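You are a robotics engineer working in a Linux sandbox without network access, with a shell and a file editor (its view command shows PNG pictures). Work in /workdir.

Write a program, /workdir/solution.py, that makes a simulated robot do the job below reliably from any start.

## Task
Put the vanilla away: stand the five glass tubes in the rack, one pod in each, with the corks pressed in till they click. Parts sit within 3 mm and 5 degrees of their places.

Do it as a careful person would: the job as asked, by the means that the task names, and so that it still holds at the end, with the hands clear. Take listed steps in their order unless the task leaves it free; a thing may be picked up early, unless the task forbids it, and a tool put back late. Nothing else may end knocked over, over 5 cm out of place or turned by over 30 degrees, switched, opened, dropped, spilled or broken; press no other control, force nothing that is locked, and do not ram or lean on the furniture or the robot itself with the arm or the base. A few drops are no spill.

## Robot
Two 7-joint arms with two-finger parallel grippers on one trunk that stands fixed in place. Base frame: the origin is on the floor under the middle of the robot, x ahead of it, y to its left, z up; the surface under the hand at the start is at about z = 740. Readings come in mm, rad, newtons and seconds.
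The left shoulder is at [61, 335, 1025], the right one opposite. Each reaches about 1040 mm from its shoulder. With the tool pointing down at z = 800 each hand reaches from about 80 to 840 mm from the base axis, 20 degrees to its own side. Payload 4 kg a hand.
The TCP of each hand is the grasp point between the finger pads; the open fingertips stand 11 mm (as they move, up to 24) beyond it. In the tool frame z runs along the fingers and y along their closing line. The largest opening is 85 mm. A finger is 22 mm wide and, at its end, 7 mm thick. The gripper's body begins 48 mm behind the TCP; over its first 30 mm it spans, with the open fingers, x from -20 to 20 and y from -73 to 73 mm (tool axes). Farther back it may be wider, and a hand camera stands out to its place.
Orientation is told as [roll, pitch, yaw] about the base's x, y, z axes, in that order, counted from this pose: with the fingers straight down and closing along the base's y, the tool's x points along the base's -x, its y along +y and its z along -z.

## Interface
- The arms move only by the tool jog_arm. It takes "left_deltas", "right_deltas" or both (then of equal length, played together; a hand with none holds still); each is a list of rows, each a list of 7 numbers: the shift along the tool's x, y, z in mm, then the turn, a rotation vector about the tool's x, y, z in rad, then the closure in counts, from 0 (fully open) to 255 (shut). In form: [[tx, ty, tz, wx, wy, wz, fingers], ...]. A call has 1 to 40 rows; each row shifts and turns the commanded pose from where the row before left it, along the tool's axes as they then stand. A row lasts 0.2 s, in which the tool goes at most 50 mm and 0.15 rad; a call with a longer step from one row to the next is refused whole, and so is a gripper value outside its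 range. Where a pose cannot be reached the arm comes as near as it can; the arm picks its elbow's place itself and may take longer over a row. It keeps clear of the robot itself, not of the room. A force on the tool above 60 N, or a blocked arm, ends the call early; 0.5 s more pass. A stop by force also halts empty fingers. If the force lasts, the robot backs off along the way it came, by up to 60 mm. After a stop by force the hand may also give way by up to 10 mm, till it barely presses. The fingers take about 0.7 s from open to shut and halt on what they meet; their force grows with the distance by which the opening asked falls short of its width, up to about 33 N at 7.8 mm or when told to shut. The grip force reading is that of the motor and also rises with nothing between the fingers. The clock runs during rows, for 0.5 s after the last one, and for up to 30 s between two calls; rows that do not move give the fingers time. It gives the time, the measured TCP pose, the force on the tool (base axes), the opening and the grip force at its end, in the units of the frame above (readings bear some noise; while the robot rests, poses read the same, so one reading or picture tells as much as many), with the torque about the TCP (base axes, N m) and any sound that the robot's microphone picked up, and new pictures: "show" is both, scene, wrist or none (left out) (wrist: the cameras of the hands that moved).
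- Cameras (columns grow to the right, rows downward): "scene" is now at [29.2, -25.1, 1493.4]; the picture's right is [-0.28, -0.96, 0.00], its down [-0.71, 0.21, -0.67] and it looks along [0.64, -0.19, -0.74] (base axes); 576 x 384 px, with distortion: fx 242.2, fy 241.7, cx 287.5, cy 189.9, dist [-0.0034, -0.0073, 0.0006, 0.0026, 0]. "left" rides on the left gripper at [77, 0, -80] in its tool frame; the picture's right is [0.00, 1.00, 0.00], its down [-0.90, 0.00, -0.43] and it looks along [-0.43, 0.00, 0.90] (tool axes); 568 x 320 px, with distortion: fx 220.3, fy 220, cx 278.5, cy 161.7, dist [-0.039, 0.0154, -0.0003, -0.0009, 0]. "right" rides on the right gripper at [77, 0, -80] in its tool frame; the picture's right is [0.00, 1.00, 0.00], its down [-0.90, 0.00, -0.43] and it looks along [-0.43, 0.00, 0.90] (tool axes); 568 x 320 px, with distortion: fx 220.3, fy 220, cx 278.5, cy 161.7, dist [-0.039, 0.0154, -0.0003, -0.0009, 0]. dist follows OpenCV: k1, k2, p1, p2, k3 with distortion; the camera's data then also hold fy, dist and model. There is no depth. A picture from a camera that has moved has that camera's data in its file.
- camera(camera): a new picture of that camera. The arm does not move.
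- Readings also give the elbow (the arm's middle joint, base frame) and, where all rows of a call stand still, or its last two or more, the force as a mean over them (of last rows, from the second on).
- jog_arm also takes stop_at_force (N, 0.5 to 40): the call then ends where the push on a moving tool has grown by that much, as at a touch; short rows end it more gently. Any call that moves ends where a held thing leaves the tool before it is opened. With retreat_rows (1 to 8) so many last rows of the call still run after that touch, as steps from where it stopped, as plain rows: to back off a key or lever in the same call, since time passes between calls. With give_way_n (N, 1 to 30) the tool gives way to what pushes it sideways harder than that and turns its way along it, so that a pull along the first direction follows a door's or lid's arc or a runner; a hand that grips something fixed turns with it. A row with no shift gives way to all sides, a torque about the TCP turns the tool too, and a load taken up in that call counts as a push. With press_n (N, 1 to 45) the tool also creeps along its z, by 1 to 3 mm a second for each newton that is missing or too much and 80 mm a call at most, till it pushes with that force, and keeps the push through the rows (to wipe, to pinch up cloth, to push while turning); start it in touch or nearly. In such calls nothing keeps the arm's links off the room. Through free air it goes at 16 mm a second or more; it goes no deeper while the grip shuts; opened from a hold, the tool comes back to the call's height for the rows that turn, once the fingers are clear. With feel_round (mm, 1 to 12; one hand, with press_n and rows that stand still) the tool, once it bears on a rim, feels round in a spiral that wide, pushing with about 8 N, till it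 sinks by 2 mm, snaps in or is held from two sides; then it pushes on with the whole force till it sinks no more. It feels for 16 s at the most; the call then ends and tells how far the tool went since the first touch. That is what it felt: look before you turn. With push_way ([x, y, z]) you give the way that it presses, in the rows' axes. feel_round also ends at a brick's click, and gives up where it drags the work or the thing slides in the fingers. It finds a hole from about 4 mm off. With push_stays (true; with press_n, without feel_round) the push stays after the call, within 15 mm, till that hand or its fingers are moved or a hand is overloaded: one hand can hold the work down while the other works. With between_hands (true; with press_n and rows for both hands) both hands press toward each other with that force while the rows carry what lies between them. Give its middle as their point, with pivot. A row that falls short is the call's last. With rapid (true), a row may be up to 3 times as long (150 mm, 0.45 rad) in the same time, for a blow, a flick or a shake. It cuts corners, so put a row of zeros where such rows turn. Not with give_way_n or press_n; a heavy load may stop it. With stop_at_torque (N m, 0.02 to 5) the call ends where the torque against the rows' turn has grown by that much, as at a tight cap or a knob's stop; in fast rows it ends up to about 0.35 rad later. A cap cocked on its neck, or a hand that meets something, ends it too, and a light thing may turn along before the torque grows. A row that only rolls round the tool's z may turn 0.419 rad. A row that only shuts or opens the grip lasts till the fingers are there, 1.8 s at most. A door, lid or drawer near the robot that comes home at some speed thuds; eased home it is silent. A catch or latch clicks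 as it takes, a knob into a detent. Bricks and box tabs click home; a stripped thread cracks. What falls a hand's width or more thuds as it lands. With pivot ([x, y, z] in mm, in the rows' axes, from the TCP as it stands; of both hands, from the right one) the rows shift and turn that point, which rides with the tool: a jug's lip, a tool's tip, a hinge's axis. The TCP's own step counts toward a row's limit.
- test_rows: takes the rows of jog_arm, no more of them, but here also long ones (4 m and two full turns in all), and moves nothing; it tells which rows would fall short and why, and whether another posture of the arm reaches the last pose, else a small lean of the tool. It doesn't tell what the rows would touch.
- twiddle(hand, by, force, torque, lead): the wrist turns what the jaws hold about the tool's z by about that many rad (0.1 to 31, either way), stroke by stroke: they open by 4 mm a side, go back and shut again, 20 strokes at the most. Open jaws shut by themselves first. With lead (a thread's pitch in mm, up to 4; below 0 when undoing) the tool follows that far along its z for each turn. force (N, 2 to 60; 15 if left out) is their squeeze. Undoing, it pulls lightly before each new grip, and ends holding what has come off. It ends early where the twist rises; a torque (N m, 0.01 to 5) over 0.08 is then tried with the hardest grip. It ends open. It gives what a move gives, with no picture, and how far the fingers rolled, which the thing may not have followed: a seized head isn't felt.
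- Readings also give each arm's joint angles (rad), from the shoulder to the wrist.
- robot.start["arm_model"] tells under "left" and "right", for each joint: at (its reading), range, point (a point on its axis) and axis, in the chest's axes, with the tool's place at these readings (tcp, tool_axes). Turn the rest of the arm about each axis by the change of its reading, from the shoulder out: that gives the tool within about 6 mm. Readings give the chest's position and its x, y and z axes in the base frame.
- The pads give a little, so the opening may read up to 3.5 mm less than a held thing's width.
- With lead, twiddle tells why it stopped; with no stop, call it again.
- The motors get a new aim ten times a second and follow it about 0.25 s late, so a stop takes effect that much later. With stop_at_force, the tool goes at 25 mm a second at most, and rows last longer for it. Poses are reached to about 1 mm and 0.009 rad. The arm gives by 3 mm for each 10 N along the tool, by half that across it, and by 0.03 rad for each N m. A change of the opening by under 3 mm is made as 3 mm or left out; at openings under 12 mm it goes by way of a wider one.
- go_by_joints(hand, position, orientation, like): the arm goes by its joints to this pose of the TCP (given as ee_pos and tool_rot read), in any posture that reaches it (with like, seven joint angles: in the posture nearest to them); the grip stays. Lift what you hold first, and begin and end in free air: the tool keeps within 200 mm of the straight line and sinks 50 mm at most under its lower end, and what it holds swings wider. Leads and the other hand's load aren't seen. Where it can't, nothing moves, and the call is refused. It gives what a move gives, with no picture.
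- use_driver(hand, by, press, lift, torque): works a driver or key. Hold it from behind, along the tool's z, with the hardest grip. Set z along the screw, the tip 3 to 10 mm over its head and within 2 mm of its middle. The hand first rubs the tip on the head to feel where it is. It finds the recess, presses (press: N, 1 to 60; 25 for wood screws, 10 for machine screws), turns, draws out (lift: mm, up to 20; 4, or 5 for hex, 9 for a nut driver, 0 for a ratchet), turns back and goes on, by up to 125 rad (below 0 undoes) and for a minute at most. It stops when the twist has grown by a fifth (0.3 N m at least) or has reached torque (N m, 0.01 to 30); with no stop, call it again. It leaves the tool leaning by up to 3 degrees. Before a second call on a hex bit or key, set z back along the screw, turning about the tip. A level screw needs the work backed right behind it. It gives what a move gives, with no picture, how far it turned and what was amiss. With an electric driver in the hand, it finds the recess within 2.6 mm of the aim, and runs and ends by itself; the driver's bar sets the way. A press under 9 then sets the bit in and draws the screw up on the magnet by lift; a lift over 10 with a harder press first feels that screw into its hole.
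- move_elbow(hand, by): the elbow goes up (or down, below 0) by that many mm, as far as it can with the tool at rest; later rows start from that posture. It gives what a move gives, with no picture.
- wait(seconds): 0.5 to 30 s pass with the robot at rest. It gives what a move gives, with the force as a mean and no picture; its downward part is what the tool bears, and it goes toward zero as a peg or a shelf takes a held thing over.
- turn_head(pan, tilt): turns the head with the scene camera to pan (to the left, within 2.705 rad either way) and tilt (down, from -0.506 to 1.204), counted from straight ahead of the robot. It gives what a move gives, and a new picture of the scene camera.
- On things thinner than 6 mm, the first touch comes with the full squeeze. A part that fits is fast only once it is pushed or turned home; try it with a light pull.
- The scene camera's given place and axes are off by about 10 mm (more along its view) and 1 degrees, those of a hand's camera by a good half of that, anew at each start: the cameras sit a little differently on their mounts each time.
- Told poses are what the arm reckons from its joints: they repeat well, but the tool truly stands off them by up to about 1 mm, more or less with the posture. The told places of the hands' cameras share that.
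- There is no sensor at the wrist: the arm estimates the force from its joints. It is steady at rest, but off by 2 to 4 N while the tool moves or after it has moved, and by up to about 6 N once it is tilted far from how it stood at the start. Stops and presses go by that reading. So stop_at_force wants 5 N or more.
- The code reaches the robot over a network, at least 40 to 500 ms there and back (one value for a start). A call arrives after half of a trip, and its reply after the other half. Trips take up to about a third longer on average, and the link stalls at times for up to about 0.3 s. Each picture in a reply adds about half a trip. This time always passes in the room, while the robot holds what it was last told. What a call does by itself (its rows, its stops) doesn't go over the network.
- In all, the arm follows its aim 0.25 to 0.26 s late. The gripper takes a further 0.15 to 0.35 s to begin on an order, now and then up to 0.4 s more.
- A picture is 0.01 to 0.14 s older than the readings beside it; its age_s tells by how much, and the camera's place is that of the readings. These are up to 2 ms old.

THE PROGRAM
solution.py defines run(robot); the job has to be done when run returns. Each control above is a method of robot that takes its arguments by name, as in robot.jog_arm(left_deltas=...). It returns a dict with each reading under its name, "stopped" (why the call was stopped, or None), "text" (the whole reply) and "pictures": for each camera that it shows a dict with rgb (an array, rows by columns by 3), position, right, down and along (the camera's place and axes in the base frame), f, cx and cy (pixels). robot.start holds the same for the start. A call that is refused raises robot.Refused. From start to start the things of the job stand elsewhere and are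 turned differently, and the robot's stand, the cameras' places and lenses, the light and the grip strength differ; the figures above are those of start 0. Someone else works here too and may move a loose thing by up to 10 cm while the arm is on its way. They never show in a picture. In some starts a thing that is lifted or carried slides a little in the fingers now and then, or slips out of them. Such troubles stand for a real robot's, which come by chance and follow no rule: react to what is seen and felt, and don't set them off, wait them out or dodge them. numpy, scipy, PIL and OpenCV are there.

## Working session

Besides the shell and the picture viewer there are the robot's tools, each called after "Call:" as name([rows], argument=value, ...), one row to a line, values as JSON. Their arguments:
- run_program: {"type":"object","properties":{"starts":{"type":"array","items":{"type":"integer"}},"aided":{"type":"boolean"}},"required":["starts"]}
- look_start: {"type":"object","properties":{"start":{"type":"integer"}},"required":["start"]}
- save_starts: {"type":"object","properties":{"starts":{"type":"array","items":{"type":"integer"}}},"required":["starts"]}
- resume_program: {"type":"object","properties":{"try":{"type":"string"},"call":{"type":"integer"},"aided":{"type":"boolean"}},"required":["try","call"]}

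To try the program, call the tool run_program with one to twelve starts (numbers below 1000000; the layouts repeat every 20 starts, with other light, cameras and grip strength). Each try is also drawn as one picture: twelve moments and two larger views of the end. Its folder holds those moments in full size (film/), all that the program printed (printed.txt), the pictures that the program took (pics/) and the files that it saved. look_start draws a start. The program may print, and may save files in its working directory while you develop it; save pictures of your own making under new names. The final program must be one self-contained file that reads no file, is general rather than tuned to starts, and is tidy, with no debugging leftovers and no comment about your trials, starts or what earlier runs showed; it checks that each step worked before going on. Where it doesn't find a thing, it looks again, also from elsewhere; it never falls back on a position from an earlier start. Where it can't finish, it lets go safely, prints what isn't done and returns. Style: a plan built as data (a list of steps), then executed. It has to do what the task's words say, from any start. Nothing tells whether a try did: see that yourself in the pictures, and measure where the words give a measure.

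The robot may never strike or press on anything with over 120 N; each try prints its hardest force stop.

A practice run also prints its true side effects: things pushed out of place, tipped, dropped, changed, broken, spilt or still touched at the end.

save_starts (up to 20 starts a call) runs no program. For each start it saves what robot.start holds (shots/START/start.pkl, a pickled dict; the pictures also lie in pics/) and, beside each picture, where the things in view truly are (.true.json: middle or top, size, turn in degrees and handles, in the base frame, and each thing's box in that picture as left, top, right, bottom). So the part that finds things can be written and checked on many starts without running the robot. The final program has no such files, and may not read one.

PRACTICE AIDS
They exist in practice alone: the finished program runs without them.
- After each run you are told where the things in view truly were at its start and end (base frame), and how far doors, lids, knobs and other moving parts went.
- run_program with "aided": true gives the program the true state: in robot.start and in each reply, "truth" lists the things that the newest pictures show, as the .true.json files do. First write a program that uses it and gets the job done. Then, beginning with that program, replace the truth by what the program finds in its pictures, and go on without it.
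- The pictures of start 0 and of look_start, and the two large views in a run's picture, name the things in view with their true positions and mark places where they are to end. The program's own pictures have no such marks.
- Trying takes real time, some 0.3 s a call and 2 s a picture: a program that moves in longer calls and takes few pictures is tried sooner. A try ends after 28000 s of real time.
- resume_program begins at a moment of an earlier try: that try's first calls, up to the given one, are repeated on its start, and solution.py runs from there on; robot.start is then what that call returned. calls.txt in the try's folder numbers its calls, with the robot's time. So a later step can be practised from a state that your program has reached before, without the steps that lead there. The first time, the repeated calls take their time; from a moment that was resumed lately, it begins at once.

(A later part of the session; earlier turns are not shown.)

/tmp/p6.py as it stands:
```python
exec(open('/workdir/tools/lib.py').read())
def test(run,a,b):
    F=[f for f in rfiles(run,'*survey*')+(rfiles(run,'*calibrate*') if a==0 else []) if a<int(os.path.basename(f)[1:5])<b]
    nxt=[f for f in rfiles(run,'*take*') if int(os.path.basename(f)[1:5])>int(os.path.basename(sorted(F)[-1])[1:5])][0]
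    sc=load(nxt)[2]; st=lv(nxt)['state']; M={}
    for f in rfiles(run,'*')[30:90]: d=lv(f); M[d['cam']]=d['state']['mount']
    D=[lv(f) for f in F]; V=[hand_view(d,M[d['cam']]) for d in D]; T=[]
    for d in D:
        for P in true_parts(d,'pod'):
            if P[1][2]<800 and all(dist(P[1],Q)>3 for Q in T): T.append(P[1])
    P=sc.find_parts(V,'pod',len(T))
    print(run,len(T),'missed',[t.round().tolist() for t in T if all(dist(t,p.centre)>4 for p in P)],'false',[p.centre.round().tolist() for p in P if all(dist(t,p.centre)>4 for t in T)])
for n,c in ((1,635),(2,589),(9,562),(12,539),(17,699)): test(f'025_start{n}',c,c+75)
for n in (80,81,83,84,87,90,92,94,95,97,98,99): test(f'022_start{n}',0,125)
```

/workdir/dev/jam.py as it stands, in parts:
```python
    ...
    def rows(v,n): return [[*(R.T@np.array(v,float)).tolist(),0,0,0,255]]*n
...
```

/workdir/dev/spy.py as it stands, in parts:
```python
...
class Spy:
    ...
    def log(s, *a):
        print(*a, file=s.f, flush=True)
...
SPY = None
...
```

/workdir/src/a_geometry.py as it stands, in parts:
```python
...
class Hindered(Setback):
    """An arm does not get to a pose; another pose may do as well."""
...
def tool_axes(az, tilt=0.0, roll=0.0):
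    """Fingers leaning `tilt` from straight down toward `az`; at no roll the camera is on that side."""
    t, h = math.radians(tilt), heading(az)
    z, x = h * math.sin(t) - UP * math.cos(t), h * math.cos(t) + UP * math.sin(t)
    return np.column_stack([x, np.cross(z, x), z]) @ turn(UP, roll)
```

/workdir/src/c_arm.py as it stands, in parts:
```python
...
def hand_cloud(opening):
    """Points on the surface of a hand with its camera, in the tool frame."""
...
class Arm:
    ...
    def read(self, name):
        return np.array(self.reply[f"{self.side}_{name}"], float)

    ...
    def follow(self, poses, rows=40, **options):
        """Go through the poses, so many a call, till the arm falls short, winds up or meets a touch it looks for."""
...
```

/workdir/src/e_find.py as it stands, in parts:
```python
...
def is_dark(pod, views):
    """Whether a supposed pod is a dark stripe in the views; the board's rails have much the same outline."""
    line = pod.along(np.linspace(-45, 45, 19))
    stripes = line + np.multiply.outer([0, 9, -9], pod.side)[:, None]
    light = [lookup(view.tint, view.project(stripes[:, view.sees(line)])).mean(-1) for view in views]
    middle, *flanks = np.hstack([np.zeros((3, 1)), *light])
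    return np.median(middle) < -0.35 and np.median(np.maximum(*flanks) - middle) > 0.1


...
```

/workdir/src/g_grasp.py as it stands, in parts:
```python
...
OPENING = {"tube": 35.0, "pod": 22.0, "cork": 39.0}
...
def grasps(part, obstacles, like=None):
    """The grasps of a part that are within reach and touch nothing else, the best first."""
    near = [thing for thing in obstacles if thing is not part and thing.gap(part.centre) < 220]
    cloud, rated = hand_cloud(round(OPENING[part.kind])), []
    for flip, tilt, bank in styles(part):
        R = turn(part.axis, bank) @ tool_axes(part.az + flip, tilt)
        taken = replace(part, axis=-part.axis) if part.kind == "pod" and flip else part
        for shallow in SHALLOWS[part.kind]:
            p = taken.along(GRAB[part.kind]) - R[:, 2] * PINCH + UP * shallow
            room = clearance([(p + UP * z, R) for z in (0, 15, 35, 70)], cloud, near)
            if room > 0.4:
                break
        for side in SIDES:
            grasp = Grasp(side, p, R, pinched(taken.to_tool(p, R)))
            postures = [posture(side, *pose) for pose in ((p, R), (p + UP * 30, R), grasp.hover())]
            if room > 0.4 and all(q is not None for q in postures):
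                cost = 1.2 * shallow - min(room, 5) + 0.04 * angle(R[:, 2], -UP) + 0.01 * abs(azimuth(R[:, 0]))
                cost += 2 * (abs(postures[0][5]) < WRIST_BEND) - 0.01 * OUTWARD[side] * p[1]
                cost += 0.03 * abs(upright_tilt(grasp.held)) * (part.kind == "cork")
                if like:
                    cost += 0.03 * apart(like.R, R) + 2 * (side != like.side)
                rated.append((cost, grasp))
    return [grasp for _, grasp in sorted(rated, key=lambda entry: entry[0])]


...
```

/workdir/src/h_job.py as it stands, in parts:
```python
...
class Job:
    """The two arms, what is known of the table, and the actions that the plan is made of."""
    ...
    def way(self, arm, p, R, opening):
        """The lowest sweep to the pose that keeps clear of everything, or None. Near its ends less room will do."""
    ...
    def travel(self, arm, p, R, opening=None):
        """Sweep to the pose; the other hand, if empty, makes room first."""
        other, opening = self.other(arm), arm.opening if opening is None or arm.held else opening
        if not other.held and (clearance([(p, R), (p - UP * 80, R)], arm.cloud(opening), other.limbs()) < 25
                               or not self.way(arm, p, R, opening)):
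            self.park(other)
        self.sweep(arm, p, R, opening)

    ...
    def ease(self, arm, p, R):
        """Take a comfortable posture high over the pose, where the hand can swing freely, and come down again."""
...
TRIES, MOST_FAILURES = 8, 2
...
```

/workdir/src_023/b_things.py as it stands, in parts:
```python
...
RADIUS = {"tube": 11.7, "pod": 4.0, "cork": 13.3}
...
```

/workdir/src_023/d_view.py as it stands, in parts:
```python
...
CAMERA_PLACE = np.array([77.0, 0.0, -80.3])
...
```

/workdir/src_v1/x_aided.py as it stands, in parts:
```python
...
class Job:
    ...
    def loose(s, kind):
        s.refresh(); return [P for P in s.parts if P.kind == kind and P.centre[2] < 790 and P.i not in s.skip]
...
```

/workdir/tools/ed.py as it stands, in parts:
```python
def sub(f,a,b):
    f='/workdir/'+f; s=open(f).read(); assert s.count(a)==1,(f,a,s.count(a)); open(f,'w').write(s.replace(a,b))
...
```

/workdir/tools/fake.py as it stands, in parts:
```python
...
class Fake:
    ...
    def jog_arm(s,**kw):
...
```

```bash
cd /workdir; python - <<'EOF'
exec(open('/workdir/tools/ed.py').read())
sub('src/e_find.py','np.median(middle) < -0.35 and np.median(np.maximum(*flanks) - middle) > 0.1','np.median(middle) < -0.42 and np.median(np.maximum(*flanks) - middle) > 0.18')
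EOF
sed -i '$d' /tmp/p6.py; python /tmp/p6.py
cat > dev/inject.py <<'EOF'
# ---- fault injection (development only)
_rng = None; _fired = set()
def once(key):
    if key in _fired: return False
    _fired.add(key); SPY.log('INJECT', key); return True
_hi = Hindered.__init__
def _hinit(self, *a): SPY.log('HINDERED', *a); _hi(self, *a)
Hindered.__init__ = _hinit
TRIES = 4
_mp = make_plan
def make_plan():
    return [s for s in _mp() if 'cork' not in s.name]
_put = Job.put
def put(self, kind, hole):
    global _rng
    _rng = _rng or np.random.default_rng(int(abs(SPY.start['left_ee_pos'][0]) * 10))
    if (kind, hole) in (('tube', 1), ('tube', 3)) and once(('survey posture', hole)):
        R = tool_axes(0, 25); self.travel(self.arms['left'], np.array([450, 510, 1085.]) - R @ CAMERA_PLACE, R, 85); self.ease(self.arms['left'], *self.arms['left'].aim)
        self.scene.loose.sort(key=lambda p: -p.centre[1])
    return _put(self, kind, hole)
Job.put = put
_sw = Job.sweep
def sweep(self, arm, p, R, opening):
    if arm.held and SPY.tags[-1] == 'lineup' and SPY.step in ('put a pod in tube 5', 'put a pod in tube 3') and once(('drop', SPY.step)):
        rise, cross, sink = self.way(arm, p, R, opening); rows = rise + cross
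        arm.follow(rows[:int(_rng.uniform(0.15, 0.95) * len(rows))], 4)
        print('   drop at', arm.aim[0].round())
        arm.robot.jog_arm(**{arm.side + '_deltas': [[0] * 6 + [170]]}); arm.follow([arm.aim])
    return _sw(self, arm, p, R, opening)
Job.sweep = sweep
EOF
cat dev/spy_plain.py dev/inject.py > dev/spy.py; ./build.sh dev; (python tools/dry.py 2 13 2>&1 | cut -c1-120)
```

```text
025_start1 4 missed [] false []
025_start2 4 missed [] false []
025_start9 4 missed [[651.0, -210.0, 764.0]] false []
025_start12 4 missed [[604.0, -256.0, 764.0]] false [[466.0, -427.0, 754.0]]
025_start17 4 missed [[598.0, -346.0, 764.0]] false [[550.0, -408.0, 752.0]]
1662 /workdir/solution.py
All five tubes are filled and corked.
2 sim 639 cpu 28 joints 41 [-1,0,1.2] tl t90 sw45 q6=-1.3 [-1,0,1.1] tl t90 sw45 q6=-1.2 [-1,0,1.1] tl t90 sw45 q6=-1.1 
All five tubes are filled and corked.
13 sim 682 cpu 31 joints 43 [7,0,1.1] tl t90 sw45 q6=-1.6 [7,0,1.0] tl t90 sw45 q6=-1.6 [7,0,1.1] tl t90 sw45 q6=-1.5 [7
```

```bash
cd /workdir; python - <<'EOF'
exec(open('/workdir/tools/ed.py').read())
sub('src/g_grasp.py','''    cloud, rated = hand_cloud(round(OPENING[part.kind])), []
''','''    shut, rated = hand_cloud(round(RADIUS[part.kind])), []
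    cloud = np.vstack([hand_cloud(round(OPENING[part.kind])), shut[shut[:, 2] > 0]])
''')
EOF
./build.sh dev; (python tools/dry.py 4 17 2>&1 | cut -c1-120)
```

```text
1663 /workdir/solution.py
All five tubes are filled and corked.
4 sim 650 cpu 30 joints 38 [0,0,1.1] tl t90 sw45 q6=-1.3 [0,0,1.1] tl t90 sw45 q6=-1.2 [0,0,1.0] tl t90 sw45 q6=-1.1 [0,
set a cork in tube 3: the cork had to be set down to be taken anew
set a cork in tube 4: the cork is not felt between the fingers
All five tubes are filled and corked.
17 sim 655 cpu 31 joints 36 [-5,0,1.0] tl t90 sw45 q6=-1.7 [-5,0,0.9] tl t90 sw45 q6=-1.7 [-5,0,0.9] tl t90 sw45 q6=-1.8
```

Call:
run_program(starts=[2,4,6,13,1,9,12,17,15,18], aided=true)

```text
start 2: the program ran to its end; ended at 1137 s after 653 calls; force stops 0; side effects: vanilla bean is still touched; picture: runs/026_start2/film.png
truly, at the start (base frame, mm): tube rack middle [623.0, 47.0, 784.0], turned -99.0 degrees; glass tube middle [638.0, 472.0, 766.0], turned -91.0 degrees; whole vanilla pod middle [663.0, -163.0, 764.0], turned -90.0 degrees; glass tube middle [636.0, 416.0, 766.0], turned -91.0 degrees; whole vanilla pod middle [663.0, -211.0, 764.0], turned -90.0 degrees; glass tube middle [635.0, 360.0, 766.0], turned -91.0 degrees; whole vanilla pod middle [663.0, -259.0, 764.0], turned -90.0 degrees; glass tube middle [634.0, 304.0, 766.0], turned -91.0 degrees; whole vanilla pod middle [663.0, -307.0, 764.0], turned -90.0 degrees; glass tube middle [633.0, 248.0, 766.0], turned -91.0 degrees; whole vanilla pod middle [663.0, -355.0, 764.0], turned -90.0 degrees; cork stopper middle [447.0, -80.0, 753.0], turned 31.0 degrees; cork stopper middle [736.0, -31.0, 753.0], turned -101.0 degrees; cork stopper middle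 [522.0, -179.0, 763.0], turned 44.0 degrees; cork stopper middle [477.0, -428.0, 753.0], turned 106.0 degrees; cork stopper middle [494.0, -380.0, 763.0], turned 166.0 degrees
truly, at the end (base frame, mm): tube rack middle [623.0, 46.0, 784.0], turned -99.0 degrees; glass tube middle [615.0, 0.0, 838.0], turned -145.0 degrees; whole vanilla pod middle [713.0, 68.0, 803.0], turned -67.0 degrees; glass tube middle [607.0, -49.0, 838.0], turned -144.0 degrees; whole vanilla pod middle [681.0, 21.0, 755.0], turned -56.0 degrees; glass tube middle [624.0, 47.0, 838.0], turned -145.0 degrees; whole vanilla pod middle [626.0, 44.0, 829.0], turned -55.0 degrees; glass tube middle [631.0, 95.0, 838.0], turned -144.0 degrees; whole vanilla pod middle [633.0, 90.0, 829.0], turned -54.0 degrees; glass tube middle [639.0, 140.0, 838.0], turned -145.0 degrees; whole vanilla pod middle [639.0, 137.0, 829.0], turned -61.0 degrees; cork stopper middle [447.0, -80.0, 753.0], turned 31.0 degrees; cork stopper middle [736.0, -31.0, 753.0], turned -101.0 degrees; cork stopper middle [522.0, -179.0, 763.0], turned 44.0 degrees; cork stopper middle [477.0, -428.0, 753.0], turned 106.0 degrees; cork stopper middle [494.0, -380.0, 763.0], turned 166.0 degrees
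   drop at [ 645.   34. 1049.]
   heard thud, thud at call 302 put a pod in tube 5 lineup
   [call 303] put a pod in tube 5: the pod slipped out of the right hand
   drop at [ 626.   -6. 1048.]
   heard thud, thud at call 460 put a pod in tube 3 lineup
   [call 461] put a pod in tube 3: the pod slipped out of the right hand
   [call 581] put a pod in tube 2: no free way for the left hand
   [call 581] put a pod in tube 2: no free way for the left hand
   [call 581] put a pod in tube 2: no free way for the left hand
   [call 606] put a pod in tube 2: no free way for the left hand
   [call 606] let go: no free way for the left hand
   [call 606] let go: no free way for the left hand
   [call 606] let go: no free way for the left hand
   [call 606] let go: no free way for the left hand
   [call 633] put a pod in tube 1: no free way for the left hand
   [call 633] put a pod in tube 1: no free way for the left hand
   [call 633] put a pod in tube 1: no free way for the left hand
   [call 653] put a pod in tube 1: no free way for the left hand
   [call 653] let go: no free way for the left hand
   [call 653] let go: no free way for the left hand
   [call 653] let go: no free way for the left hand
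   [call 653] let go: no free way for the left hand
   [call 653] take the hands clear: no free way for the left hand
   [call 653] take the hands clear: no free way for the left hand
   [call 653] take the hands clear: no free way for the left hand
   [call 653] take the hands clear: no free way for the left hand
   [call 653] let go: no free way for the left hand
   [call 653] let go: no free way for the left hand
   [call 653] let go: no free way for the left hand
   [call 653] let go: no free way for the left hand
Not done: put a pod in tube 2; put a pod in tube 1; take the hands clear
calls 653 time 1137.4 cpu 238

start 4: the program ran to its end; ended at 2258 s after 1072 calls; force stops 0; side effects: none; picture: runs/026_start4/film.png
truly, at the start (base frame, mm): tube rack middle [612.0, 72.0, 784.0], turned -96.0 degrees; glass tube middle [608.0, 482.0, 766.0], turned -90.0 degrees; whole vanilla pod middle [685.0, -158.0, 764.0], turned -100.0 degrees; glass tube middle [608.0, 426.0, 766.0], turned -90.0 degrees; whole vanilla pod middle [677.0, -206.0, 764.0], turned -100.0 degrees; glass tube middle [608.0, 370.0, 766.0], turned -90.0 degrees; whole vanilla pod middle [669.0, -253.0, 764.0], turned -100.0 degrees; glass tube middle [608.0, 314.0, 766.0], turned -90.0 degrees; whole vanilla pod middle [661.0, -300.0, 764.0], turned -100.0 degrees; glass tube middle [608.0, 258.0, 766.0], turned -90.0 degrees; whole vanilla pod middle [653.0, -348.0, 764.0], turned -100.0 degrees; cork stopper middle [549.0, -301.0, 763.0], turned 115.0 degrees; cork stopper middle [428.0, -399.0, 753.0], turned -173.0 degrees; cork stopper middle [584.0, -389.0, 753.0], turned 153.0 degrees; cork stopper middle [450.0, 14.0, 753.0], turned -85.0 degrees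; cork stopper middle [654.0, -104.0, 753.0], turned 4.0 degrees
truly, at the end (base frame, mm): tube rack middle [611.0, 72.0, 784.0], turned -96.0 degrees; glass tube middle [606.0, 25.0, 838.0], turned -144.0 degrees; whole vanilla pod middle [689.0, 139.0, 743.0], turned 160.0 degrees; glass tube middle [611.0, 73.0, 838.0], turned -139.0 degrees; whole vanilla pod middle [679.0, 9.0, 743.0], turned -176.0 degrees; glass tube middle [616.0, 120.0, 838.0], turned -140.0 degrees; whole vanilla pod middle [618.0, 116.0, 829.0], turned -50.0 degrees; glass tube middle [621.0, 167.0, 838.0], turned -142.0 degrees; whole vanilla pod middle [620.0, 165.0, 828.0], turned -66.0 degrees; glass tube middle [601.0, -24.0, 838.0], turned -130.0 degrees; whole vanilla pod middle [613.0, 69.0, 829.0], turned -49.0 degrees; cork stopper middle [549.0, -301.0, 763.0], turned 115.0 degrees; cork stopper middle [428.0, -399.0, 753.0], turned -173.0 degrees; cork stopper middle [584.0, -389.0, 753.0], turned 153.0 degrees; cork stopper middle [450.0, 14.0, 753.0], turned -85.0 degrees; cork stopper middle [654.0, -104.0, 753.0], turned 4.0 degrees
   drop at [ 623.  104. 1048.]
   heard thud at call 316 put a pod in tube 5 lineup
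   [call 317] put a pod in tube 5: the pod slipped out of the right hand
   [call 400] put a pod in tube 5: the pod has something in the way of the fingers
   drop at [ 616.   17. 1048.]
   heard thud, thud at call 550 put a pod in tube 3 lineup
   [call 551] put a pod in tube 3: the pod slipped out of the right hand
   [call 649] put a pod in tube 2: the pod has something in the way of the fingers
   [call 717] put a pod in tube 2: the pod is not where it was seen
   [call 775] put a pod in tube 2: the pod is not where it was seen
   [call 845] put a pod in tube 2: the pod has something in the way of the fingers
   [call 897] put a pod in tube 1: the pod is not where it was seen
   [call 949] put a pod in tube 1: the pod can't be taken where it lies
   [call 1016] put a pod in tube 1: the pod is not where it was seen
   [call 1070] put a pod in tube 1: the pod is not where it was seen
Not done: put a pod in tube 2; put a pod in tube 1
calls 1072 time 2258.1 cpu 396

start 6: the program ran to its end; ended at 1588 s after 952 calls; force stops 0; side effects: none; picture: runs/026_start6/film.png
truly, at the start (base frame, mm): tube rack middle [622.0, -42.0, 784.0], turned -101.0 degrees; glass tube middle [590.0, 377.0, 766.0], turned -82.0 degrees; whole vanilla pod middle [642.0, -240.0, 764.0], turned -92.0 degrees; glass tube middle [598.0, 322.0, 766.0], turned -82.0 degrees; whole vanilla pod middle [640.0, -288.0, 764.0], turned -92.0 degrees; glass tube middle [605.0, 266.0, 766.0], turned -82.0 degrees; whole vanilla pod middle [639.0, -336.0, 764.0], turned -92.0 degrees; glass tube middle [613.0, 211.0, 766.0], turned -82.0 degrees; whole vanilla pod middle [637.0, -384.0, 764.0], turned -92.0 degrees; glass tube middle [620.0, 155.0, 766.0], turned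 -82.0 degrees; whole vanilla pod middle [636.0, -432.0, 764.0], turned -92.0 degrees; cork stopper middle [517.0, 50.0, 753.0], turned -54.0 degrees; cork stopper middle [493.0, -223.0, 763.0], turned -78.0 degrees; cork stopper middle [457.0, -374.0, 753.0], turned -6.0 degrees; cork stopper middle [525.0, -506.0, 753.0], turned -128.0 degrees; cork stopper middle [702.0, -513.0, 753.0], turned 36.0 degrees
truly, at the end (base frame, mm): tube rack middle [622.0, -42.0, 784.0], turned -101.0 degrees; glass tube middle [603.0, -135.0, 838.0], turned -147.0 degrees; whole vanilla pod middle [617.0, -89.0, 829.0], turned -46.0 degrees; glass tube middle [613.0, -88.0, 838.0], turned -155.0 degrees; whole vanilla pod middle [646.0, 51.0, 829.0], turned -56.0 degrees; glass tube middle [622.0, -42.0, 838.0], turned -148.0 degrees; whole vanilla pod middle [668.0, -167.0, 747.0], turned -71.0 degrees; glass tube middle [632.0, 4.0, 838.0], turned -148.0 degrees; whole vanilla pod middle [624.0, -46.0, 829.0], turned -58.0 degrees; glass tube middle [641.0, 52.0, 838.0], turned -147.0 degrees; whole vanilla pod middle [634.0, 5.0, 829.0], turned -52.0 degrees; cork stopper middle [517.0, 50.0, 753.0], turned -54.0 degrees; cork stopper middle [493.0, -223.0, 763.0], turned -78.0 degrees; cork stopper middle [457.0, -374.0, 753.0], turned -6.0 degrees; cork stopper middle [525.0, -506.0, 753.0], turned -128.0 degrees; cork stopper middle [702.0, -513.0, 753.0], turned 36.0 degrees
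   drop at [ 645.  -74. 1049.]
   [call 319] put a pod in tube 5: the pod slipped out of the right hand
   drop at [ 633. -164. 1048.]
   heard thud at call 477 put a pod in tube 3 lineup
   [call 478] put a pod in tube 3: the pod slipped out of the right hand
   [call 579] put a pod in tube 2: no pod was found that can be taken
   [call 634] put a pod in tube 2: no pod was found that can be taken
   [call 701] put a pod in tube 2: the pod is not where it was seen
   [call 778] put a pod in tube 1: no pod was found that can be taken
   [call 845] put a pod in tube 1: no pod was found that can be taken
   [call 911] put a pod in tube 1: the pod is not where it was seen
   [call 950] put a pod in tube 1: no pod was found that can be taken
Not done: put a pod in tube 1
calls 952 time 1588.1 cpu 342

start 13: the program ran to its end; ended at 1038 s after 658 calls; force stops 0; side effects: none; picture: runs/026_start13/film.png
truly, at the start (base frame, mm): tube rack middle [598.0, 10.0, 784.0], turned -90.0 degrees; glass tube middle [627.0, 425.0, 766.0], turned -83.0 degrees; whole vanilla pod middle [648.0, -200.0, 764.0], turned -90.0 degrees; glass tube middle [634.0, 369.0, 766.0], turned -83.0 degrees; whole vanilla pod middle [648.0, -248.0, 764.0], turned -90.0 degrees; glass tube middle [641.0, 313.0, 766.0], turned -83.0 degrees; whole vanilla pod middle [648.0, -296.0, 764.0], turned -90.0 degrees; glass tube middle [648.0, 258.0, 766.0], turned -83.0 degrees; whole vanilla pod middle [648.0, -344.0, 764.0], turned -90.0 degrees; glass tube middle [654.0, 202.0, 766.0], turned -83.0 degrees; whole vanilla pod middle [648.0, -392.0, 764.0], turned -90.0 degrees; cork stopper middle [547.0, -371.0, 763.0], turned 102.0 degrees; cork stopper middle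 [490.0, -452.0, 753.0], turned 167.0 degrees; cork stopper middle [601.0, -467.0, 753.0], turned 116.0 degrees; cork stopper middle [672.0, -88.0, 753.0], turned 105.0 degrees; cork stopper middle [437.0, -212.0, 753.0], turned -2.0 degrees
truly, at the end (base frame, mm): tube rack middle [598.0, 10.0, 784.0], turned -90.0 degrees; glass tube middle [598.0, -37.0, 838.0], turned -137.0 degrees; glass tube middle [598.0, -87.0, 838.0], turned -140.0 degrees; whole vanilla pod middle [599.0, 7.0, 829.0], turned -51.0 degrees; glass tube middle [597.0, 11.0, 838.0], turned -134.0 degrees; whole vanilla pod middle [598.0, 103.0, 829.0], turned -42.0 degrees; glass tube middle [598.0, 59.0, 838.0], turned -132.0 degrees; whole vanilla pod middle [594.0, -88.0, 829.0], turned -129.0 degrees; glass tube middle [597.0, 106.0, 838.0], turned -134.0 degrees; whole vanilla pod middle [601.0, 55.0, 829.0], turned -44.0 degrees; cork stopper middle [547.0, -371.0, 763.0], turned 102.0 degrees; cork stopper middle [490.0, -452.0, 753.0], turned 167.0 degrees; cork stopper middle [601.0, -467.0, 753.0], turned 116.0 degrees; cork stopper middle [672.0, -88.0, 753.0], turned 105.0 degrees; cork stopper middle [437.0, -212.0, 753.0], turned -2.0 degrees; tube board middle [641.0, 313.0, 753.0], turned -83.0 degrees
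   drop at [ 613.   10. 1048.]
   heard thud, thud at call 311 put a pod in tube 5 lineup
   [call 312] put a pod in tube 5: the pod slipped out of the right hand
   drop at [ 602.  -49. 1048.]
   heard thud, thud at call 471 put a pod in tube 3 lineup
   [call 472] put a pod in tube 3: the pod slipped out of the right hand
   [call 580] put a pod in tube 2: no free way for the left hand
   [call 580] put a pod in tube 2: no free way for the left hand
   [call 580] put a pod in tube 2: no free way for the left hand
   [call 597] put a pod in tube 2: no free way for the left hand
Not done: put a pod in tube 2
calls 658 time 1037.8 cpu 181

start 1: the program ran to its end; ended at 993 s after 624 calls; force stops 0; side effects: none; picture: runs/026_start1/film.png
truly, at the start (base frame, mm): tube rack middle [567.0, 25.0, 784.0], turned -83.0 degrees; glass tube middle [561.0, 437.0, 766.0], turned -92.0 degrees; whole vanilla pod middle [617.0, -194.0, 764.0], turned -96.0 degrees; glass tube middle [559.0, 381.0, 766.0], turned -92.0 degrees; whole vanilla pod middle [611.0, -242.0, 764.0], turned -96.0 degrees; glass tube middle [557.0, 325.0, 766.0], turned -92.0 degrees; whole vanilla pod middle [606.0, -289.0, 764.0], turned -96.0 degrees; glass tube middle [554.0, 269.0, 766.0], turned -92.0 degrees; whole vanilla pod middle [601.0, -337.0, 764.0], turned -96.0 degrees; glass tube middle [552.0, 213.0, 766.0], turned -92.0 degrees; whole vanilla pod middle [596.0, -385.0, 764.0], turned -96.0 degrees; cork stopper middle [376.0, -254.0, 753.0], turned -56.0 degrees; cork stopper middle [466.0, -57.0, 753.0], turned -5.0 degrees; cork stopper middle [558.0, -481.0, 753.0], turned 4.0 degrees; cork stopper middle [610.0, -485.0, 753.0], turned 25.0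 degrees; cork stopper middle [439.0, -475.0, 753.0], turned -161.0 degrees
truly, at the end (base frame, mm): tube rack middle [567.0, 25.0, 784.0], turned -83.0 degrees; glass tube middle [573.0, -23.0, 838.0], turned -128.0 degrees; whole vanilla pod middle [571.0, 22.0, 829.0], turned -37.0 degrees; glass tube middle [567.0, 25.0, 838.0], turned -127.0 degrees; whole vanilla pod middle [565.0, 69.0, 829.0], turned -38.0 degrees; glass tube middle [561.0, 72.0, 838.0], turned -136.0 degrees; whole vanilla pod middle [581.0, -74.0, 829.0], turned -36.0 degrees; glass tube middle [555.0, 119.0, 838.0], turned -138.0 degrees; whole vanilla pod middle [559.0, 117.0, 829.0], turned -40.0 degrees; glass tube middle [579.0, -70.0, 838.0], turned -117.0 degrees; whole vanilla pod middle [576.0, -26.0, 829.0], turned -37.0 degrees; cork stopper middle [376.0, -254.0, 753.0], turned -56.0 degrees; cork stopper middle [466.0, -57.0, 753.0], turned -5.0 degrees; cork stopper middle [558.0, -481.0, 753.0], turned 4.0 degrees; cork stopper middle [610.0, -485.0, 753.0], turned 25.0 degrees; cork stopper middle [439.0, -475.0, 753.0], turned -161.0 degrees
   drop at [ 621. -129. 1049.]
   heard thud at call 305 put a pod in tube 5 lineup
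   [call 306] put a pod in tube 5: the pod slipped out of the right hand
   drop at [ 631. -293. 1004.]
   heard thud at call 459 put a pod in tube 3 lineup
   [call 460] put a pod in tube 3: the pod slipped out of the right hand
All five tubes are filled and corked.
calls 624 time 992.4 cpu 136

start 9: the program ran to its end; ended at 1051 s after 651 calls; force stops 0; side effects: none; picture: runs/026_start9/film.png
truly, at the start (base frame, mm): tube rack middle [606.0, 5.0, 784.0], turned -89.0 degrees; glass tube middle [654.0, 437.0, 766.0], turned -95.0 degrees; whole vanilla pod middle [648.0, -200.0, 764.0], turned -90.0 degrees; glass tube middle [649.0, 381.0, 766.0], turned -95.0 degrees; whole vanilla pod middle [648.0, -248.0, 764.0], turned -90.0 degrees; glass tube middle [644.0, 325.0, 766.0], turned -95.0 degrees; whole vanilla pod middle [648.0, -296.0, 764.0], turned -90.0 degrees; glass tube middle [639.0, 270.0, 766.0], turned -95.0 degrees; whole vanilla pod middle [648.0, -344.0, 764.0], turned -90.0 degrees; glass tube middle [634.0, 214.0, 766.0], turned -95.0 degrees; whole vanilla pod middle [648.0, -392.0, 764.0], turned -90.0 degrees; cork stopper middle [466.0, -375.0, 753.0], turned -31.0 degrees; cork stopper middle [453.0, -293.0, 753.0], turned 171.0 degrees; cork stopper middle [671.0, -468.0, 753.0], turned -124.0 degrees; cork stopper middle [517.0, -134.0, 753.0], turned 2.0 degrees; cork stopper middle [589.0, -166.0, 763.0], turned -18.0 degrees
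truly, at the end (base frame, mm): tube rack middle [606.0, 5.0, 784.0], turned -89.0 degrees; glass tube middle [607.0, -42.0, 838.0], turned -139.0 degrees; whole vanilla pod middle [609.0, -94.0, 829.0], turned -67.0 degrees; glass tube middle [607.0, -91.0, 838.0], turned -136.0 degrees; whole vanilla pod middle [605.0, 97.0, 829.0], turned -44.0 degrees; glass tube middle [606.0, 5.0, 838.0], turned -133.0 degrees; whole vanilla pod middle [609.0, -46.0, 829.0], turned -44.0 degrees; glass tube middle [605.0, 53.0, 838.0], turned -136.0 degrees; whole vanilla pod middle [608.0, 49.0, 829.0], turned -43.0 degrees; glass tube middle [604.0, 100.0, 838.0], turned -135.0 degrees; whole vanilla pod middle [607.0, 1.0, 829.0], turned -44.0 degrees; cork stopper middle [466.0, -375.0, 753.0], turned -31.0 degrees; cork stopper middle [453.0, -293.0, 753.0], turned 171.0 degrees; cork stopper middle [671.0, -468.0, 753.0], turned -124.0 degrees; cork stopper middle [517.0, -134.0, 753.0], turned 2.0 degrees; cork stopper middle [589.0, -166.0, 763.0], turned -18.0 degrees
   drop at [ 674. -201.  961.]
   heard thud at call 318 put a pod in tube 5 lineup
   [call 319] put a pod in tube 5: the pod slipped out of the right hand
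   drop at [ 669. -279. 1048.]
   heard thud at call 473 put a pod in tube 3 lineup
   [call 474] put a pod in tube 3: the pod slipped out of the right hand
All five tubes are filled and corked.
calls 651 time 1051.1 cpu 142

start 12: the program ran to its end; ended at 2242 s after 1098 calls; force stops 0; side effects: none; picture: runs/026_start12/film.png
truly, at the start (base frame, mm): tube rack middle [540.0, -37.0, 784.0], turned -93.0 degrees; glass tube middle [618.0, 388.0, 766.0], turned -102.0 degrees; whole vanilla pod middle [604.0, -256.0, 764.0], turned -77.0 degrees; glass tube middle [607.0, 333.0, 766.0], turned -102.0 degrees; whole vanilla pod middle [615.0, -303.0, 764.0], turned -77.0 degrees; glass tube middle [595.0, 278.0, 766.0], turned -102.0 degrees; whole vanilla pod middle [625.0, -349.0, 764.0], turned -77.0 degrees; glass tube middle [583.0, 223.0, 766.0], turned -102.0 degrees; whole vanilla pod middle [636.0, -396.0, 764.0], turned -77.0 degrees; glass tube middle [572.0, 169.0, 766.0], turned -102.0 degrees; whole vanilla pod middle [647.0, -443.0, 764.0], turned -77.0 degrees; cork stopper middle [476.0, -363.0, 763.0], turned -116.0 degrees; cork stopper middle [655.0, -111.0, 753.0], turned -93.0 degrees; cork stopper middle [426.0, -302.0, 753.0], turned 37.0 degrees; cork stopper middle [486.0, -308.0, 763.0], turned -19.0 degrees; cork stopper middle [549.0, -517.0, 753.0], turned -151.0 degrees
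truly, at the end (base frame, mm): tube rack middle [540.0, -38.0, 784.0], turned -93.0 degrees; glass tube middle [538.0, -85.0, 838.0], turned -147.0 degrees; whole vanilla pod middle [536.0, -130.0, 829.0], turned 39.0 degrees; glass tube middle [536.0, -134.0, 838.0], turned -138.0 degrees; whole vanilla pod middle [548.0, 8.0, 829.0], turned -101.0 degrees; glass tube middle [541.0, -39.0, 838.0], turned -142.0 degrees; whole vanilla pod middle [542.0, -39.0, 829.0], turned -99.0 degrees; glass tube middle [544.0, 10.0, 838.0], turned -139.0 degrees; whole vanilla pod middle [546.0, 54.0, 829.0], turned -48.0 degrees; glass tube middle [545.0, 58.0, 838.0], turned -138.0 degrees; whole vanilla pod middle [431.0, -89.0, 745.0], turned -157.0 degrees; cork stopper middle [476.0, -363.0, 763.0], turned -116.0 degrees; cork stopper middle [655.0, -111.0, 753.0], turned -93.0 degrees; cork stopper middle [426.0, -302.0, 753.0], turned 37.0 degrees; cork stopper middle [486.0, -308.0, 763.0], turned -19.0 degrees; cork stopper middle [549.0, -517.0, 753.0], turned -151.0 degrees
   drop at [ 594. -139. 1049.]
   heard thud at call 297 put a pod in tube 5 lineup
   [call 298] put a pod in tube 5: the pod slipped out of the right hand
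   drop at [ 573. -168. 1048.]
   heard thud at call 454 put a pod in tube 3 lineup
   [call 455] put a pod in tube 3: the pod slipped out of the right hand
   [call 653] put a pod in tube 2: the pod is seen differently at each look
   [call 705] put a pod in tube 2: the pod is not seen in its place
   [call 776] put a pod in tube 2: the pod has been moved
   [call 829] put a pod in tube 2: no pod was found that can be taken
   [call 871] put a pod in tube 1: the pod is not where it was seen
   [call 933] put a pod in tube 1: the pod has been moved
   [call 995] put a pod in tube 1: no pod was found that can be taken
Not done: put a pod in tube 2
calls 1098 time 2241.3 cpu 343

start 17: the program ran to its end; ended at 1246 s after 760 calls; force stops 0; side effects: none; picture: runs/026_start17/film.png
truly, at the start (base frame, mm): tube rack middle [547.0, -53.0, 784.0], turned -87.0 degrees; glass tube middle [602.0, 379.0, 766.0], turned -95.0 degrees; whole vanilla pod middle [598.0, -250.0, 764.0], turned -90.0 degrees; glass tube middle [597.0, 323.0, 766.0], turned -95.0 degrees; whole vanilla pod middle [598.0, -298.0, 764.0], turned -90.0 degrees; glass tube middle [592.0, 267.0, 766.0], turned -95.0 degrees; whole vanilla pod middle [598.0, -346.0, 764.0], turned -90.0 degrees; glass tube middle [587.0, 211.0, 766.0], turned -95.0 degrees; whole vanilla pod middle [598.0, -394.0, 764.0], turned -90.0 degrees; glass tube middle [581.0, 156.0, 766.0], turned -95.0 degrees; whole vanilla pod middle [598.0, -442.0, 764.0], turned -90.0 degrees; cork stopper middle [498.0, -391.0, 763.0], turned -134.0 degrees; cork stopper middle [438.0, -117.0, 753.0], turned 77.0 degrees; cork stopper middle [738.0, -415.0, 753.0], turned -89.0 degrees; cork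 stopper middle [474.0, -498.0, 753.0], turned -135.0 degrees; cork stopper middle [366.0, -436.0, 753.0], turned -153.0 degrees
truly, at the end (base frame, mm): tube rack middle [548.0, -53.0, 784.0], turned -87.0 degrees; glass tube middle [553.0, -149.0, 838.0], turned -125.0 degrees; whole vanilla pod middle [543.0, 43.0, 829.0], turned 133.0 degrees; glass tube middle [550.0, -101.0, 838.0], turned -128.0 degrees; whole vanilla pod middle [551.0, -57.0, 829.0], turned -42.0 degrees; glass tube middle [549.0, -53.0, 838.0], turned -131.0 degrees; whole vanilla pod middle [553.0, -104.0, 829.0], turned -42.0 degrees; glass tube middle [547.0, -6.0, 838.0], turned -132.0 degrees; whole vanilla pod middle [633.0, -131.0, 754.0], turned -103.0 degrees; glass tube middle [545.0, 42.0, 838.0], turned -141.0 degrees; whole vanilla pod middle [550.0, -9.0, 829.0], turned -42.0 degrees; cork stopper middle [498.0, -391.0, 763.0], turned -134.0 degrees; cork stopper middle [438.0, -117.0, 753.0], turned 77.0 degrees; cork stopper middle [738.0, -415.0, 753.0], turned -89.0 degrees; cork stopper middle [474.0, -498.0, 753.0], turned -135.0 degrees; cork stopper middle [366.0, -436.0, 753.0], turned -153.0 degrees
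   drop at [ 588. -134. 1049.]
   heard thud at call 304 put a pod in tube 5 lineup
   [call 305] put a pod in tube 5: the pod slipped out of the right hand
   drop at [ 553. -129. 1048.]
   heard thud at call 469 put a pod in tube 3 lineup
   [call 470] put a pod in tube 3: the pod slipped out of the right hand
   [call 590] put a pod in tube 1: no pod was found that can be taken
   [call 642] put a pod in tube 1: no pod was found that can be taken
   [call 706] put a pod in tube 1: no pod was found that can be taken
   [call 758] put a pod in tube 1: no pod was found that can be taken
Not done: put a pod in tube 1
calls 760 time 1245.5 cpu 235

start 15: the program ran to its end; ended at 989 s after 639 calls; force stops 0; side effects: none; picture: runs/026_start15/film.png
truly, at the start (base frame, mm): tube rack middle [626.0, -101.0, 784.0], turned -86.0 degrees; glass tube middle [611.0, 323.0, 766.0], turned -87.0 degrees; whole vanilla pod middle [658.0, -302.0, 764.0], turned -90.0 degrees; glass tube middle [613.0, 268.0, 766.0], turned -87.0 degrees; whole vanilla pod middle [658.0, -350.0, 764.0], turned -90.0 degrees; glass tube middle [616.0, 212.0, 766.0], turned -87.0 degrees; whole vanilla pod middle [659.0, -398.0, 764.0], turned -90.0 degrees; glass tube middle [618.0, 156.0, 766.0], turned -87.0 degrees; whole vanilla pod middle [659.0, -446.0, 764.0], turned -90.0 degrees; glass tube middle [621.0, 100.0, 766.0], turned -87.0 degrees; whole vanilla pod middle [659.0, -494.0, 764.0], turned -90.0 degrees; cork stopper middle [498.0, -448.0, 763.0], turned -89.0 degrees; cork stopper middle [508.0, -178.0, 753.0], turned -1.0 degrees; cork stopper middle [488.0, -239.0, 753.0], turned -58.0 degrees; cork stopper middle [460.0, -155.0, 753.0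], turned -114.0 degrees; cork stopper middle [454.0, -385.0, 753.0], turned 44.0 degrees
truly, at the end (base frame, mm): tube rack middle [627.0, -101.0, 784.0], turned -86.0 degrees; glass tube middle [630.0, -148.0, 838.0], turned -129.0 degrees; whole vanilla pod middle [630.0, -199.0, 829.0], turned 141.0 degrees; glass tube middle [626.0, -101.0, 838.0], turned -130.0 degrees; whole vanilla pod middle [632.0, -152.0, 829.0], turned -40.0 degrees; glass tube middle [623.0, -53.0, 838.0], turned -130.0 degrees; whole vanilla pod middle [628.0, -105.0, 829.0], turned -40.0 degrees; glass tube middle [634.0, -197.0, 838.0], turned -121.0 degrees; whole vanilla pod middle [624.0, -57.0, 829.0], turned -40.0 degrees; glass tube middle [620.0, -6.0, 838.0], turned -130.0 degrees; whole vanilla pod middle [623.0, -9.0, 829.0], turned -40.0 degrees; cork stopper middle [498.0, -448.0, 763.0], turned -89.0 degrees; cork stopper middle [508.0, -178.0, 753.0], turned -1.0 degrees; cork stopper middle [488.0, -239.0, 753.0], turned -58.0 degrees; cork stopper middle [460.0, -155.0, 753.0], turned -114.0 degrees; cork stopper middle [454.0, -385.0, 753.0], turned 44.0 degrees
   drop at [ 657. -192. 1049.]
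   [call 325] put a pod in tube 5: the pod slipped out of the right hand
   drop at [ 684. -398. 1006.]
   heard thud at call 466 put a pod in tube 3 lineup
   [call 467] put a pod in tube 3: the pod slipped out of the right hand
All five tubes are filled and corked.
calls 639 time 989.1 cpu 137

start 18: the program ran to its end; ended at 1109 s after 682 calls; force stops 0; side effects: none; picture: runs/026_start18/film.png
truly, at the start (base frame, mm): tube rack middle [593.0, 66.0, 784.0], turned -90.0 degrees; glass tube middle [673.0, 486.0, 766.0], turned -106.0 degrees; whole vanilla pod middle [648.0, -150.0, 764.0], turned -90.0 degrees; glass tube middle [658.0, 432.0, 766.0], turned -106.0 degrees; whole vanilla pod middle [648.0, -198.0, 764.0], turned -90.0 degrees; glass tube middle [643.0, 378.0, 766.0], turned -106.0 degrees; whole vanilla pod middle [648.0, -246.0, 764.0], turned -90.0 degrees; glass tube middle [628.0, 324.0, 766.0], turned -106.0 degrees; whole vanilla pod middle [648.0, -294.0, 764.0], turned -90.0 degrees; glass tube middle [613.0, 270.0, 766.0], turned -106.0 degrees; whole vanilla pod middle [648.0, -342.0, 764.0], turned -90.0 degrees; cork stopper middle [505.0, 174.0, 753.0], turned -64.0 degrees; cork stopper middle [652.0, -410.0, 753.0], turned 43.0 degrees; cork stopper middle [450.0, -115.0, 753.0], turned -123.0 degrees; cork stopper middle [548.0, -328.0, 763.0], turned 178.0 degrees; cork stopper middle [494.0, -416.0, 753.0], turned 93.0 degrees
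truly, at the end (base frame, mm): tube rack middle [593.0, 66.0, 784.0], turned -90.0 degrees; glass tube middle [593.0, 19.0, 838.0], turned -135.0 degrees; whole vanilla pod middle [592.0, 15.0, 829.0], turned -108.0 degrees; glass tube middle [594.0, -31.0, 838.0], turned -135.0 degrees; whole vanilla pod middle [596.0, -27.0, 829.0], turned 41.0 degrees; glass tube middle [592.0, 66.0, 838.0], turned -136.0 degrees; whole vanilla pod middle [596.0, 111.0, 829.0], turned -44.0 degrees; glass tube middle [592.0, 115.0, 838.0], turned -134.0 degrees; whole vanilla pod middle [594.0, 158.0, 829.0], turned -44.0 degrees; glass tube middle [593.0, 162.0, 838.0], turned -135.0 degrees; whole vanilla pod middle [593.0, 63.0, 829.0], turned -53.0 degrees; cork stopper middle [505.0, 174.0, 753.0], turned -64.0 degrees; cork stopper middle [652.0, -410.0, 753.0], turned 43.0 degrees; cork stopper middle [450.0, -115.0, 753.0], turned -123.0 degrees; cork stopper middle [548.0, -328.0, 763.0], turned 178.0 degrees; cork stopper middle [494.0, -416.0, 753.0], turned 93.0 degrees
   drop at [ 619.   32. 1048.]
   [call 308] put a pod in tube 5: the pod slipped out of the right hand
   drop at [ 640. -109. 1055.]
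   heard thud, thud at call 469 put a pod in tube 3 lineup
   [call 470] put a pod in tube 3: the pod slipped out of the right hand
   [call 577] put a pod in tube 2: the pod can't be taken where it lies
All five tubes are filled and corked.
calls 682 time 1108.5 cpu 175
```

```bash
cd /workdir
show(){ awk -v a=$2 -v b=$3 '{ if ($1 ~ /^[0-9]+$/) n=$1; if (n>=a && n<=b) print }' runs/026_start$1/log.txt | grep -v "FIT find_parts\|PIC\|FIT check\|STOCK" | sed 's/ F \[[^]]*\]//' | cut -c1-150; }; echo == 2; grep " jog l " runs/026_start2/log.txt | awk '$1<582' | tail -1 | cut -c1-120; show 2 579 586 | head -12; echo == 13;  grep " jog l " runs/026_start13/log.txt | awk '$1<581' | tail -1 | cut -c1-120; show 13 579 581 | head -4; echo == 4; show 4 392 400; echo; grep -h "lineup\|ease" runs/026*/log.txt | awk -F'[][]' '/ jog /{split($6,q,", "); if (q[2]>1.5 || q[5]>2.2|| q[5]<-2.2) printf "%s/%s ", q[2], q[5]}' | cut -c1-900
```

```text
== 2
  580 958.4 jog l closeon 2 [733.6, 77.1, 815.9] w 8.4 F [-1.2, -2.0, -0.1] [0.43, 1.15, 0.09, 0.66, 0.03, 1.24, -0.84] 
  579 957.4 jog l closeon 1 [733.9, 77.2, 765.6] w 8.4 [0.43, 1.2, 0.09, 0.7, 0.03, 1.14, -0.85]  
  580 958.4 jog l closeon 2 [733.6, 77.1, 815.9] w 8.4 [0.43, 1.15, 0.09, 0.66, 0.03, 1.24, -0.84]  
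  581 962.3 jog r park 14 [539.7, -449.1, 1000.0] w 18.0 [-0.92, 0.46, -0.92, 1.65, 0.41, 0.96, -0.1]  
HINDERED no free way for the left hand
TROUBLE Hindered no free way for the left hand
HINDERED no free way for the left hand
TROUBLE Hindered no free way for the left hand
HINDERED no free way for the left hand
TROUBLE Hindered no free way for the left hand
HINDERED no free way for the left hand
HINDERED no free way for the left hand
HINDERED no free way for the left hand
== 13
  580 878.8 jog l closeon 2 [690.9, 6.8, 813.6] w 7.4 F [-0.5, 0.3, -2.1] [0.34, 1.32, -0.82, 0.44, 0.78, 1.52, -1.49]  
  579 877.8 jog l closeon 1 [690.4, 6.0, 764.5] w 7.4 [0.33, 1.36, -0.77, 0.5, 0.76, 1.42, -1.51]  
  580 878.8 jog l closeon 2 [690.9, 6.8, 813.6] w 7.4 [0.34, 1.32, -0.82, 0.44, 0.78, 1.52, -1.49]  
HINDERED no free way for the left hand
TROUBLE Hindered no free way for the left hand
== 4
  392 772.1 jog l take 14 [734.8, 136.7, 855.8] w 21.7 [0.13, 1.24, -0.39, 0.37, 0.16, 1.57, -1.48]  
  393 773.3 jog l take 1 [734.6, 136.9, 855.7] w 21.7 [0.12, 1.24, -0.39, 0.38, 0.16, 1.56, -1.48]  
FIT look_again pod 0.64 [688.7 138.7 742.6] tilt 90 err [-0.3 -0.3 -0.4] 0.2deg foot [-0.5 -0.2 -0.3] (tilt 90)
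  395 777.1 jog l take 2 [698.1, 165.8, 835.9] w 21.7 [0.02, 1.09, -0.4, 0.8, 0.15, 1.31, -1.49]  
  396 778.3 jog l take 1 [698.3, 165.6, 835.6] w 21.7 [0.02, 1.1, -0.4, 0.8, 0.15, 1.31, -1.49]  
FIT look_again pod 0.65 [688.8 138.8 743. ] tilt 90 err [-0.2 -0.2  0. ] 0.2deg foot [-0.3 -0.1  0.1] (tilt 90)
  398 782.7 jog l closeon 4 [698.2, 165.9, 793.3] w 21.7 [0.01, 1.14, -0.42, 0.84, 0.18, 1.23, -1.49]  
  399 784.8 jog l closeon 4 [698.3, 166.0, 774.3] w 21.7 [0.02, 1.17, -0.41, 0.84, 0.18, 1.2, -1.48] stopped in row 4 (left hand): the force on the to
FEEL closeon  drop 28.0 left 9.0
  400 786.2 jog l closeon 2 [698.5, 166.1, 824.7] w 21.7 [0.02, 1.11, -0.41, 0.81, 0.16, 1.29, -1.49]  
TROUBLE Lost the pod has something in the way of the fingers

1.83/-0.06 2.12/0.02 -0.18/2.45 1.67/-0.16 1.89/-0.12 -0.08/2.49 0.57/2.33 1.7/1.03 1.57/0.95 0.28/2.87 0.31/2.76 0.31/2.76 -0.05/2.82 0.01/2.54 1.68/3.0 1.52/2.82 0.59/2.6 0.51/2.25 0.27/2.85 -0.07/2.86 -0.06/2.83 1.54/2.52 1.38/2.36 0.27/2.87 2.07/0.05 -0.13/2.66 1.49/2.77 1.32/2.57 -0.05/2.42 -0.05/2.83 0.02/2.47 1.71/3.05 1.56/2.88 0.27/2.87 -0.06/2.85 -0.06/2.84 0.88/2.24 0.28/2.83 -0.06/2.83 -0.05/2.84 -0.37/2.68 -0.45/2.57 -0.08/2.86 -0.05/2.84 0.23/2.49 1.7/3.05 1.55/2.87 -0.05/2.89 -0.08/2.66 0.89/-2.63 0.02/2.57 1.62/2.7 1.47/2.53 
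```

```bash
cd /workdir; python - <<'EOF'
import re,glob
pat=re.compile(r'\s+(\d+) ([\d.]+) (\w+) (\w) (\w*) (\d+) (\[.*?\]) w ([\d.]+) F (\[.*?\]) (\[.*?\])(.*)')
for f in sorted(glob.glob('/workdir/runs/026*/log.txt')):
    P=[m for m in map(pat.match,open(f)) if m]
    for i,m in enumerate(P):
        if eval(m[10])[1]>1.75 and eval(P[i-1][10])[1]<=1.75:
            print(f[14:25])
            for k in P[i-2:i+2]: print('  ',k[1],k[4],k[5],k[6],k[7],k[10])
EOF
```

```text
026_start1/
   128 r witness 1 [558.0, -214.8, 971.0] [-0.92, 0.78, -1.3, 1.88, 0.42, 0.52, 2.17]
   130 l  14 [505.7, 62.6, 891.5] [-0.43, 1.54, -1.16, 2.53, 0.12, -1.38, 1.15]
   131 l ease 8 [507.0, 62.5, 900.0] [-0.49, 1.83, -1.47, 2.53, -0.06, -1.38, 1.58]
   141 l ease 0 [471.2, 242.5, 1012.3] [-1.39, 1.11, -1.4, 2.53, 0.51, -0.37, 0.52]
026_start1/
   209 r witness 1 [546.1, -120.0, 971.1] [-0.66, 0.66, -1.17, 1.92, 0.41, 0.38, 1.98]
   210 r witness 1 [546.1, -119.9, 971.1] [-0.66, 0.66, -1.17, 1.92, 0.41, 0.38, 1.98]
   212 l  14 [503.2, 128.5, 882.7] [-0.82, 1.81, -1.11, 2.53, 0.41, -1.07, 1.46]
   213 l ease 8 [506.6, 128.3, 891.3] [-0.91, 2.12, -1.42, 2.53, 0.02, -0.98, 2.0]
026_start12
   195 r witness 1 [493.4, -176.2, 971.7] [-0.87, 0.44, -1.18, 2.17, -0.04, 0.22, 2.28]
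   197 l  14 [480.9, 99.4, 891.9] [-0.65, 1.41, -0.88, 2.53, 0.58, -1.07, 0.96]
   198 l ease 8 [483.8, 99.2, 909.8] [-0.85, 1.89, -1.45, 2.53, -0.12, -0.88, 1.85]
   199 l ease 0 [465.9, 202.7, 960.5] [-1.27, 1.54, -1.39, 2.53, 0.03, -0.39, 1.43]
026_start17
   199 r witness 1 [516.3, -195.8, 971.0] [-0.91, 0.56, -1.17, 2.05, 0.0, 0.35, 2.42]
   201 l  14 [486.9, 58.9, 883.8] [-0.54, 1.74, -1.13, 2.53, 0.32, -1.27, 1.36]
   202 l ease 8 [489.5, 58.6, 892.7] [-0.62, 2.07, -1.46, 2.53, 0.05, -1.19, 1.87]
   208 l ease 0 [451.6, 284.0, 1001.1] [-1.58, 1.27, -1.51, 2.48, 0.13, -0.08, 1.11]
```

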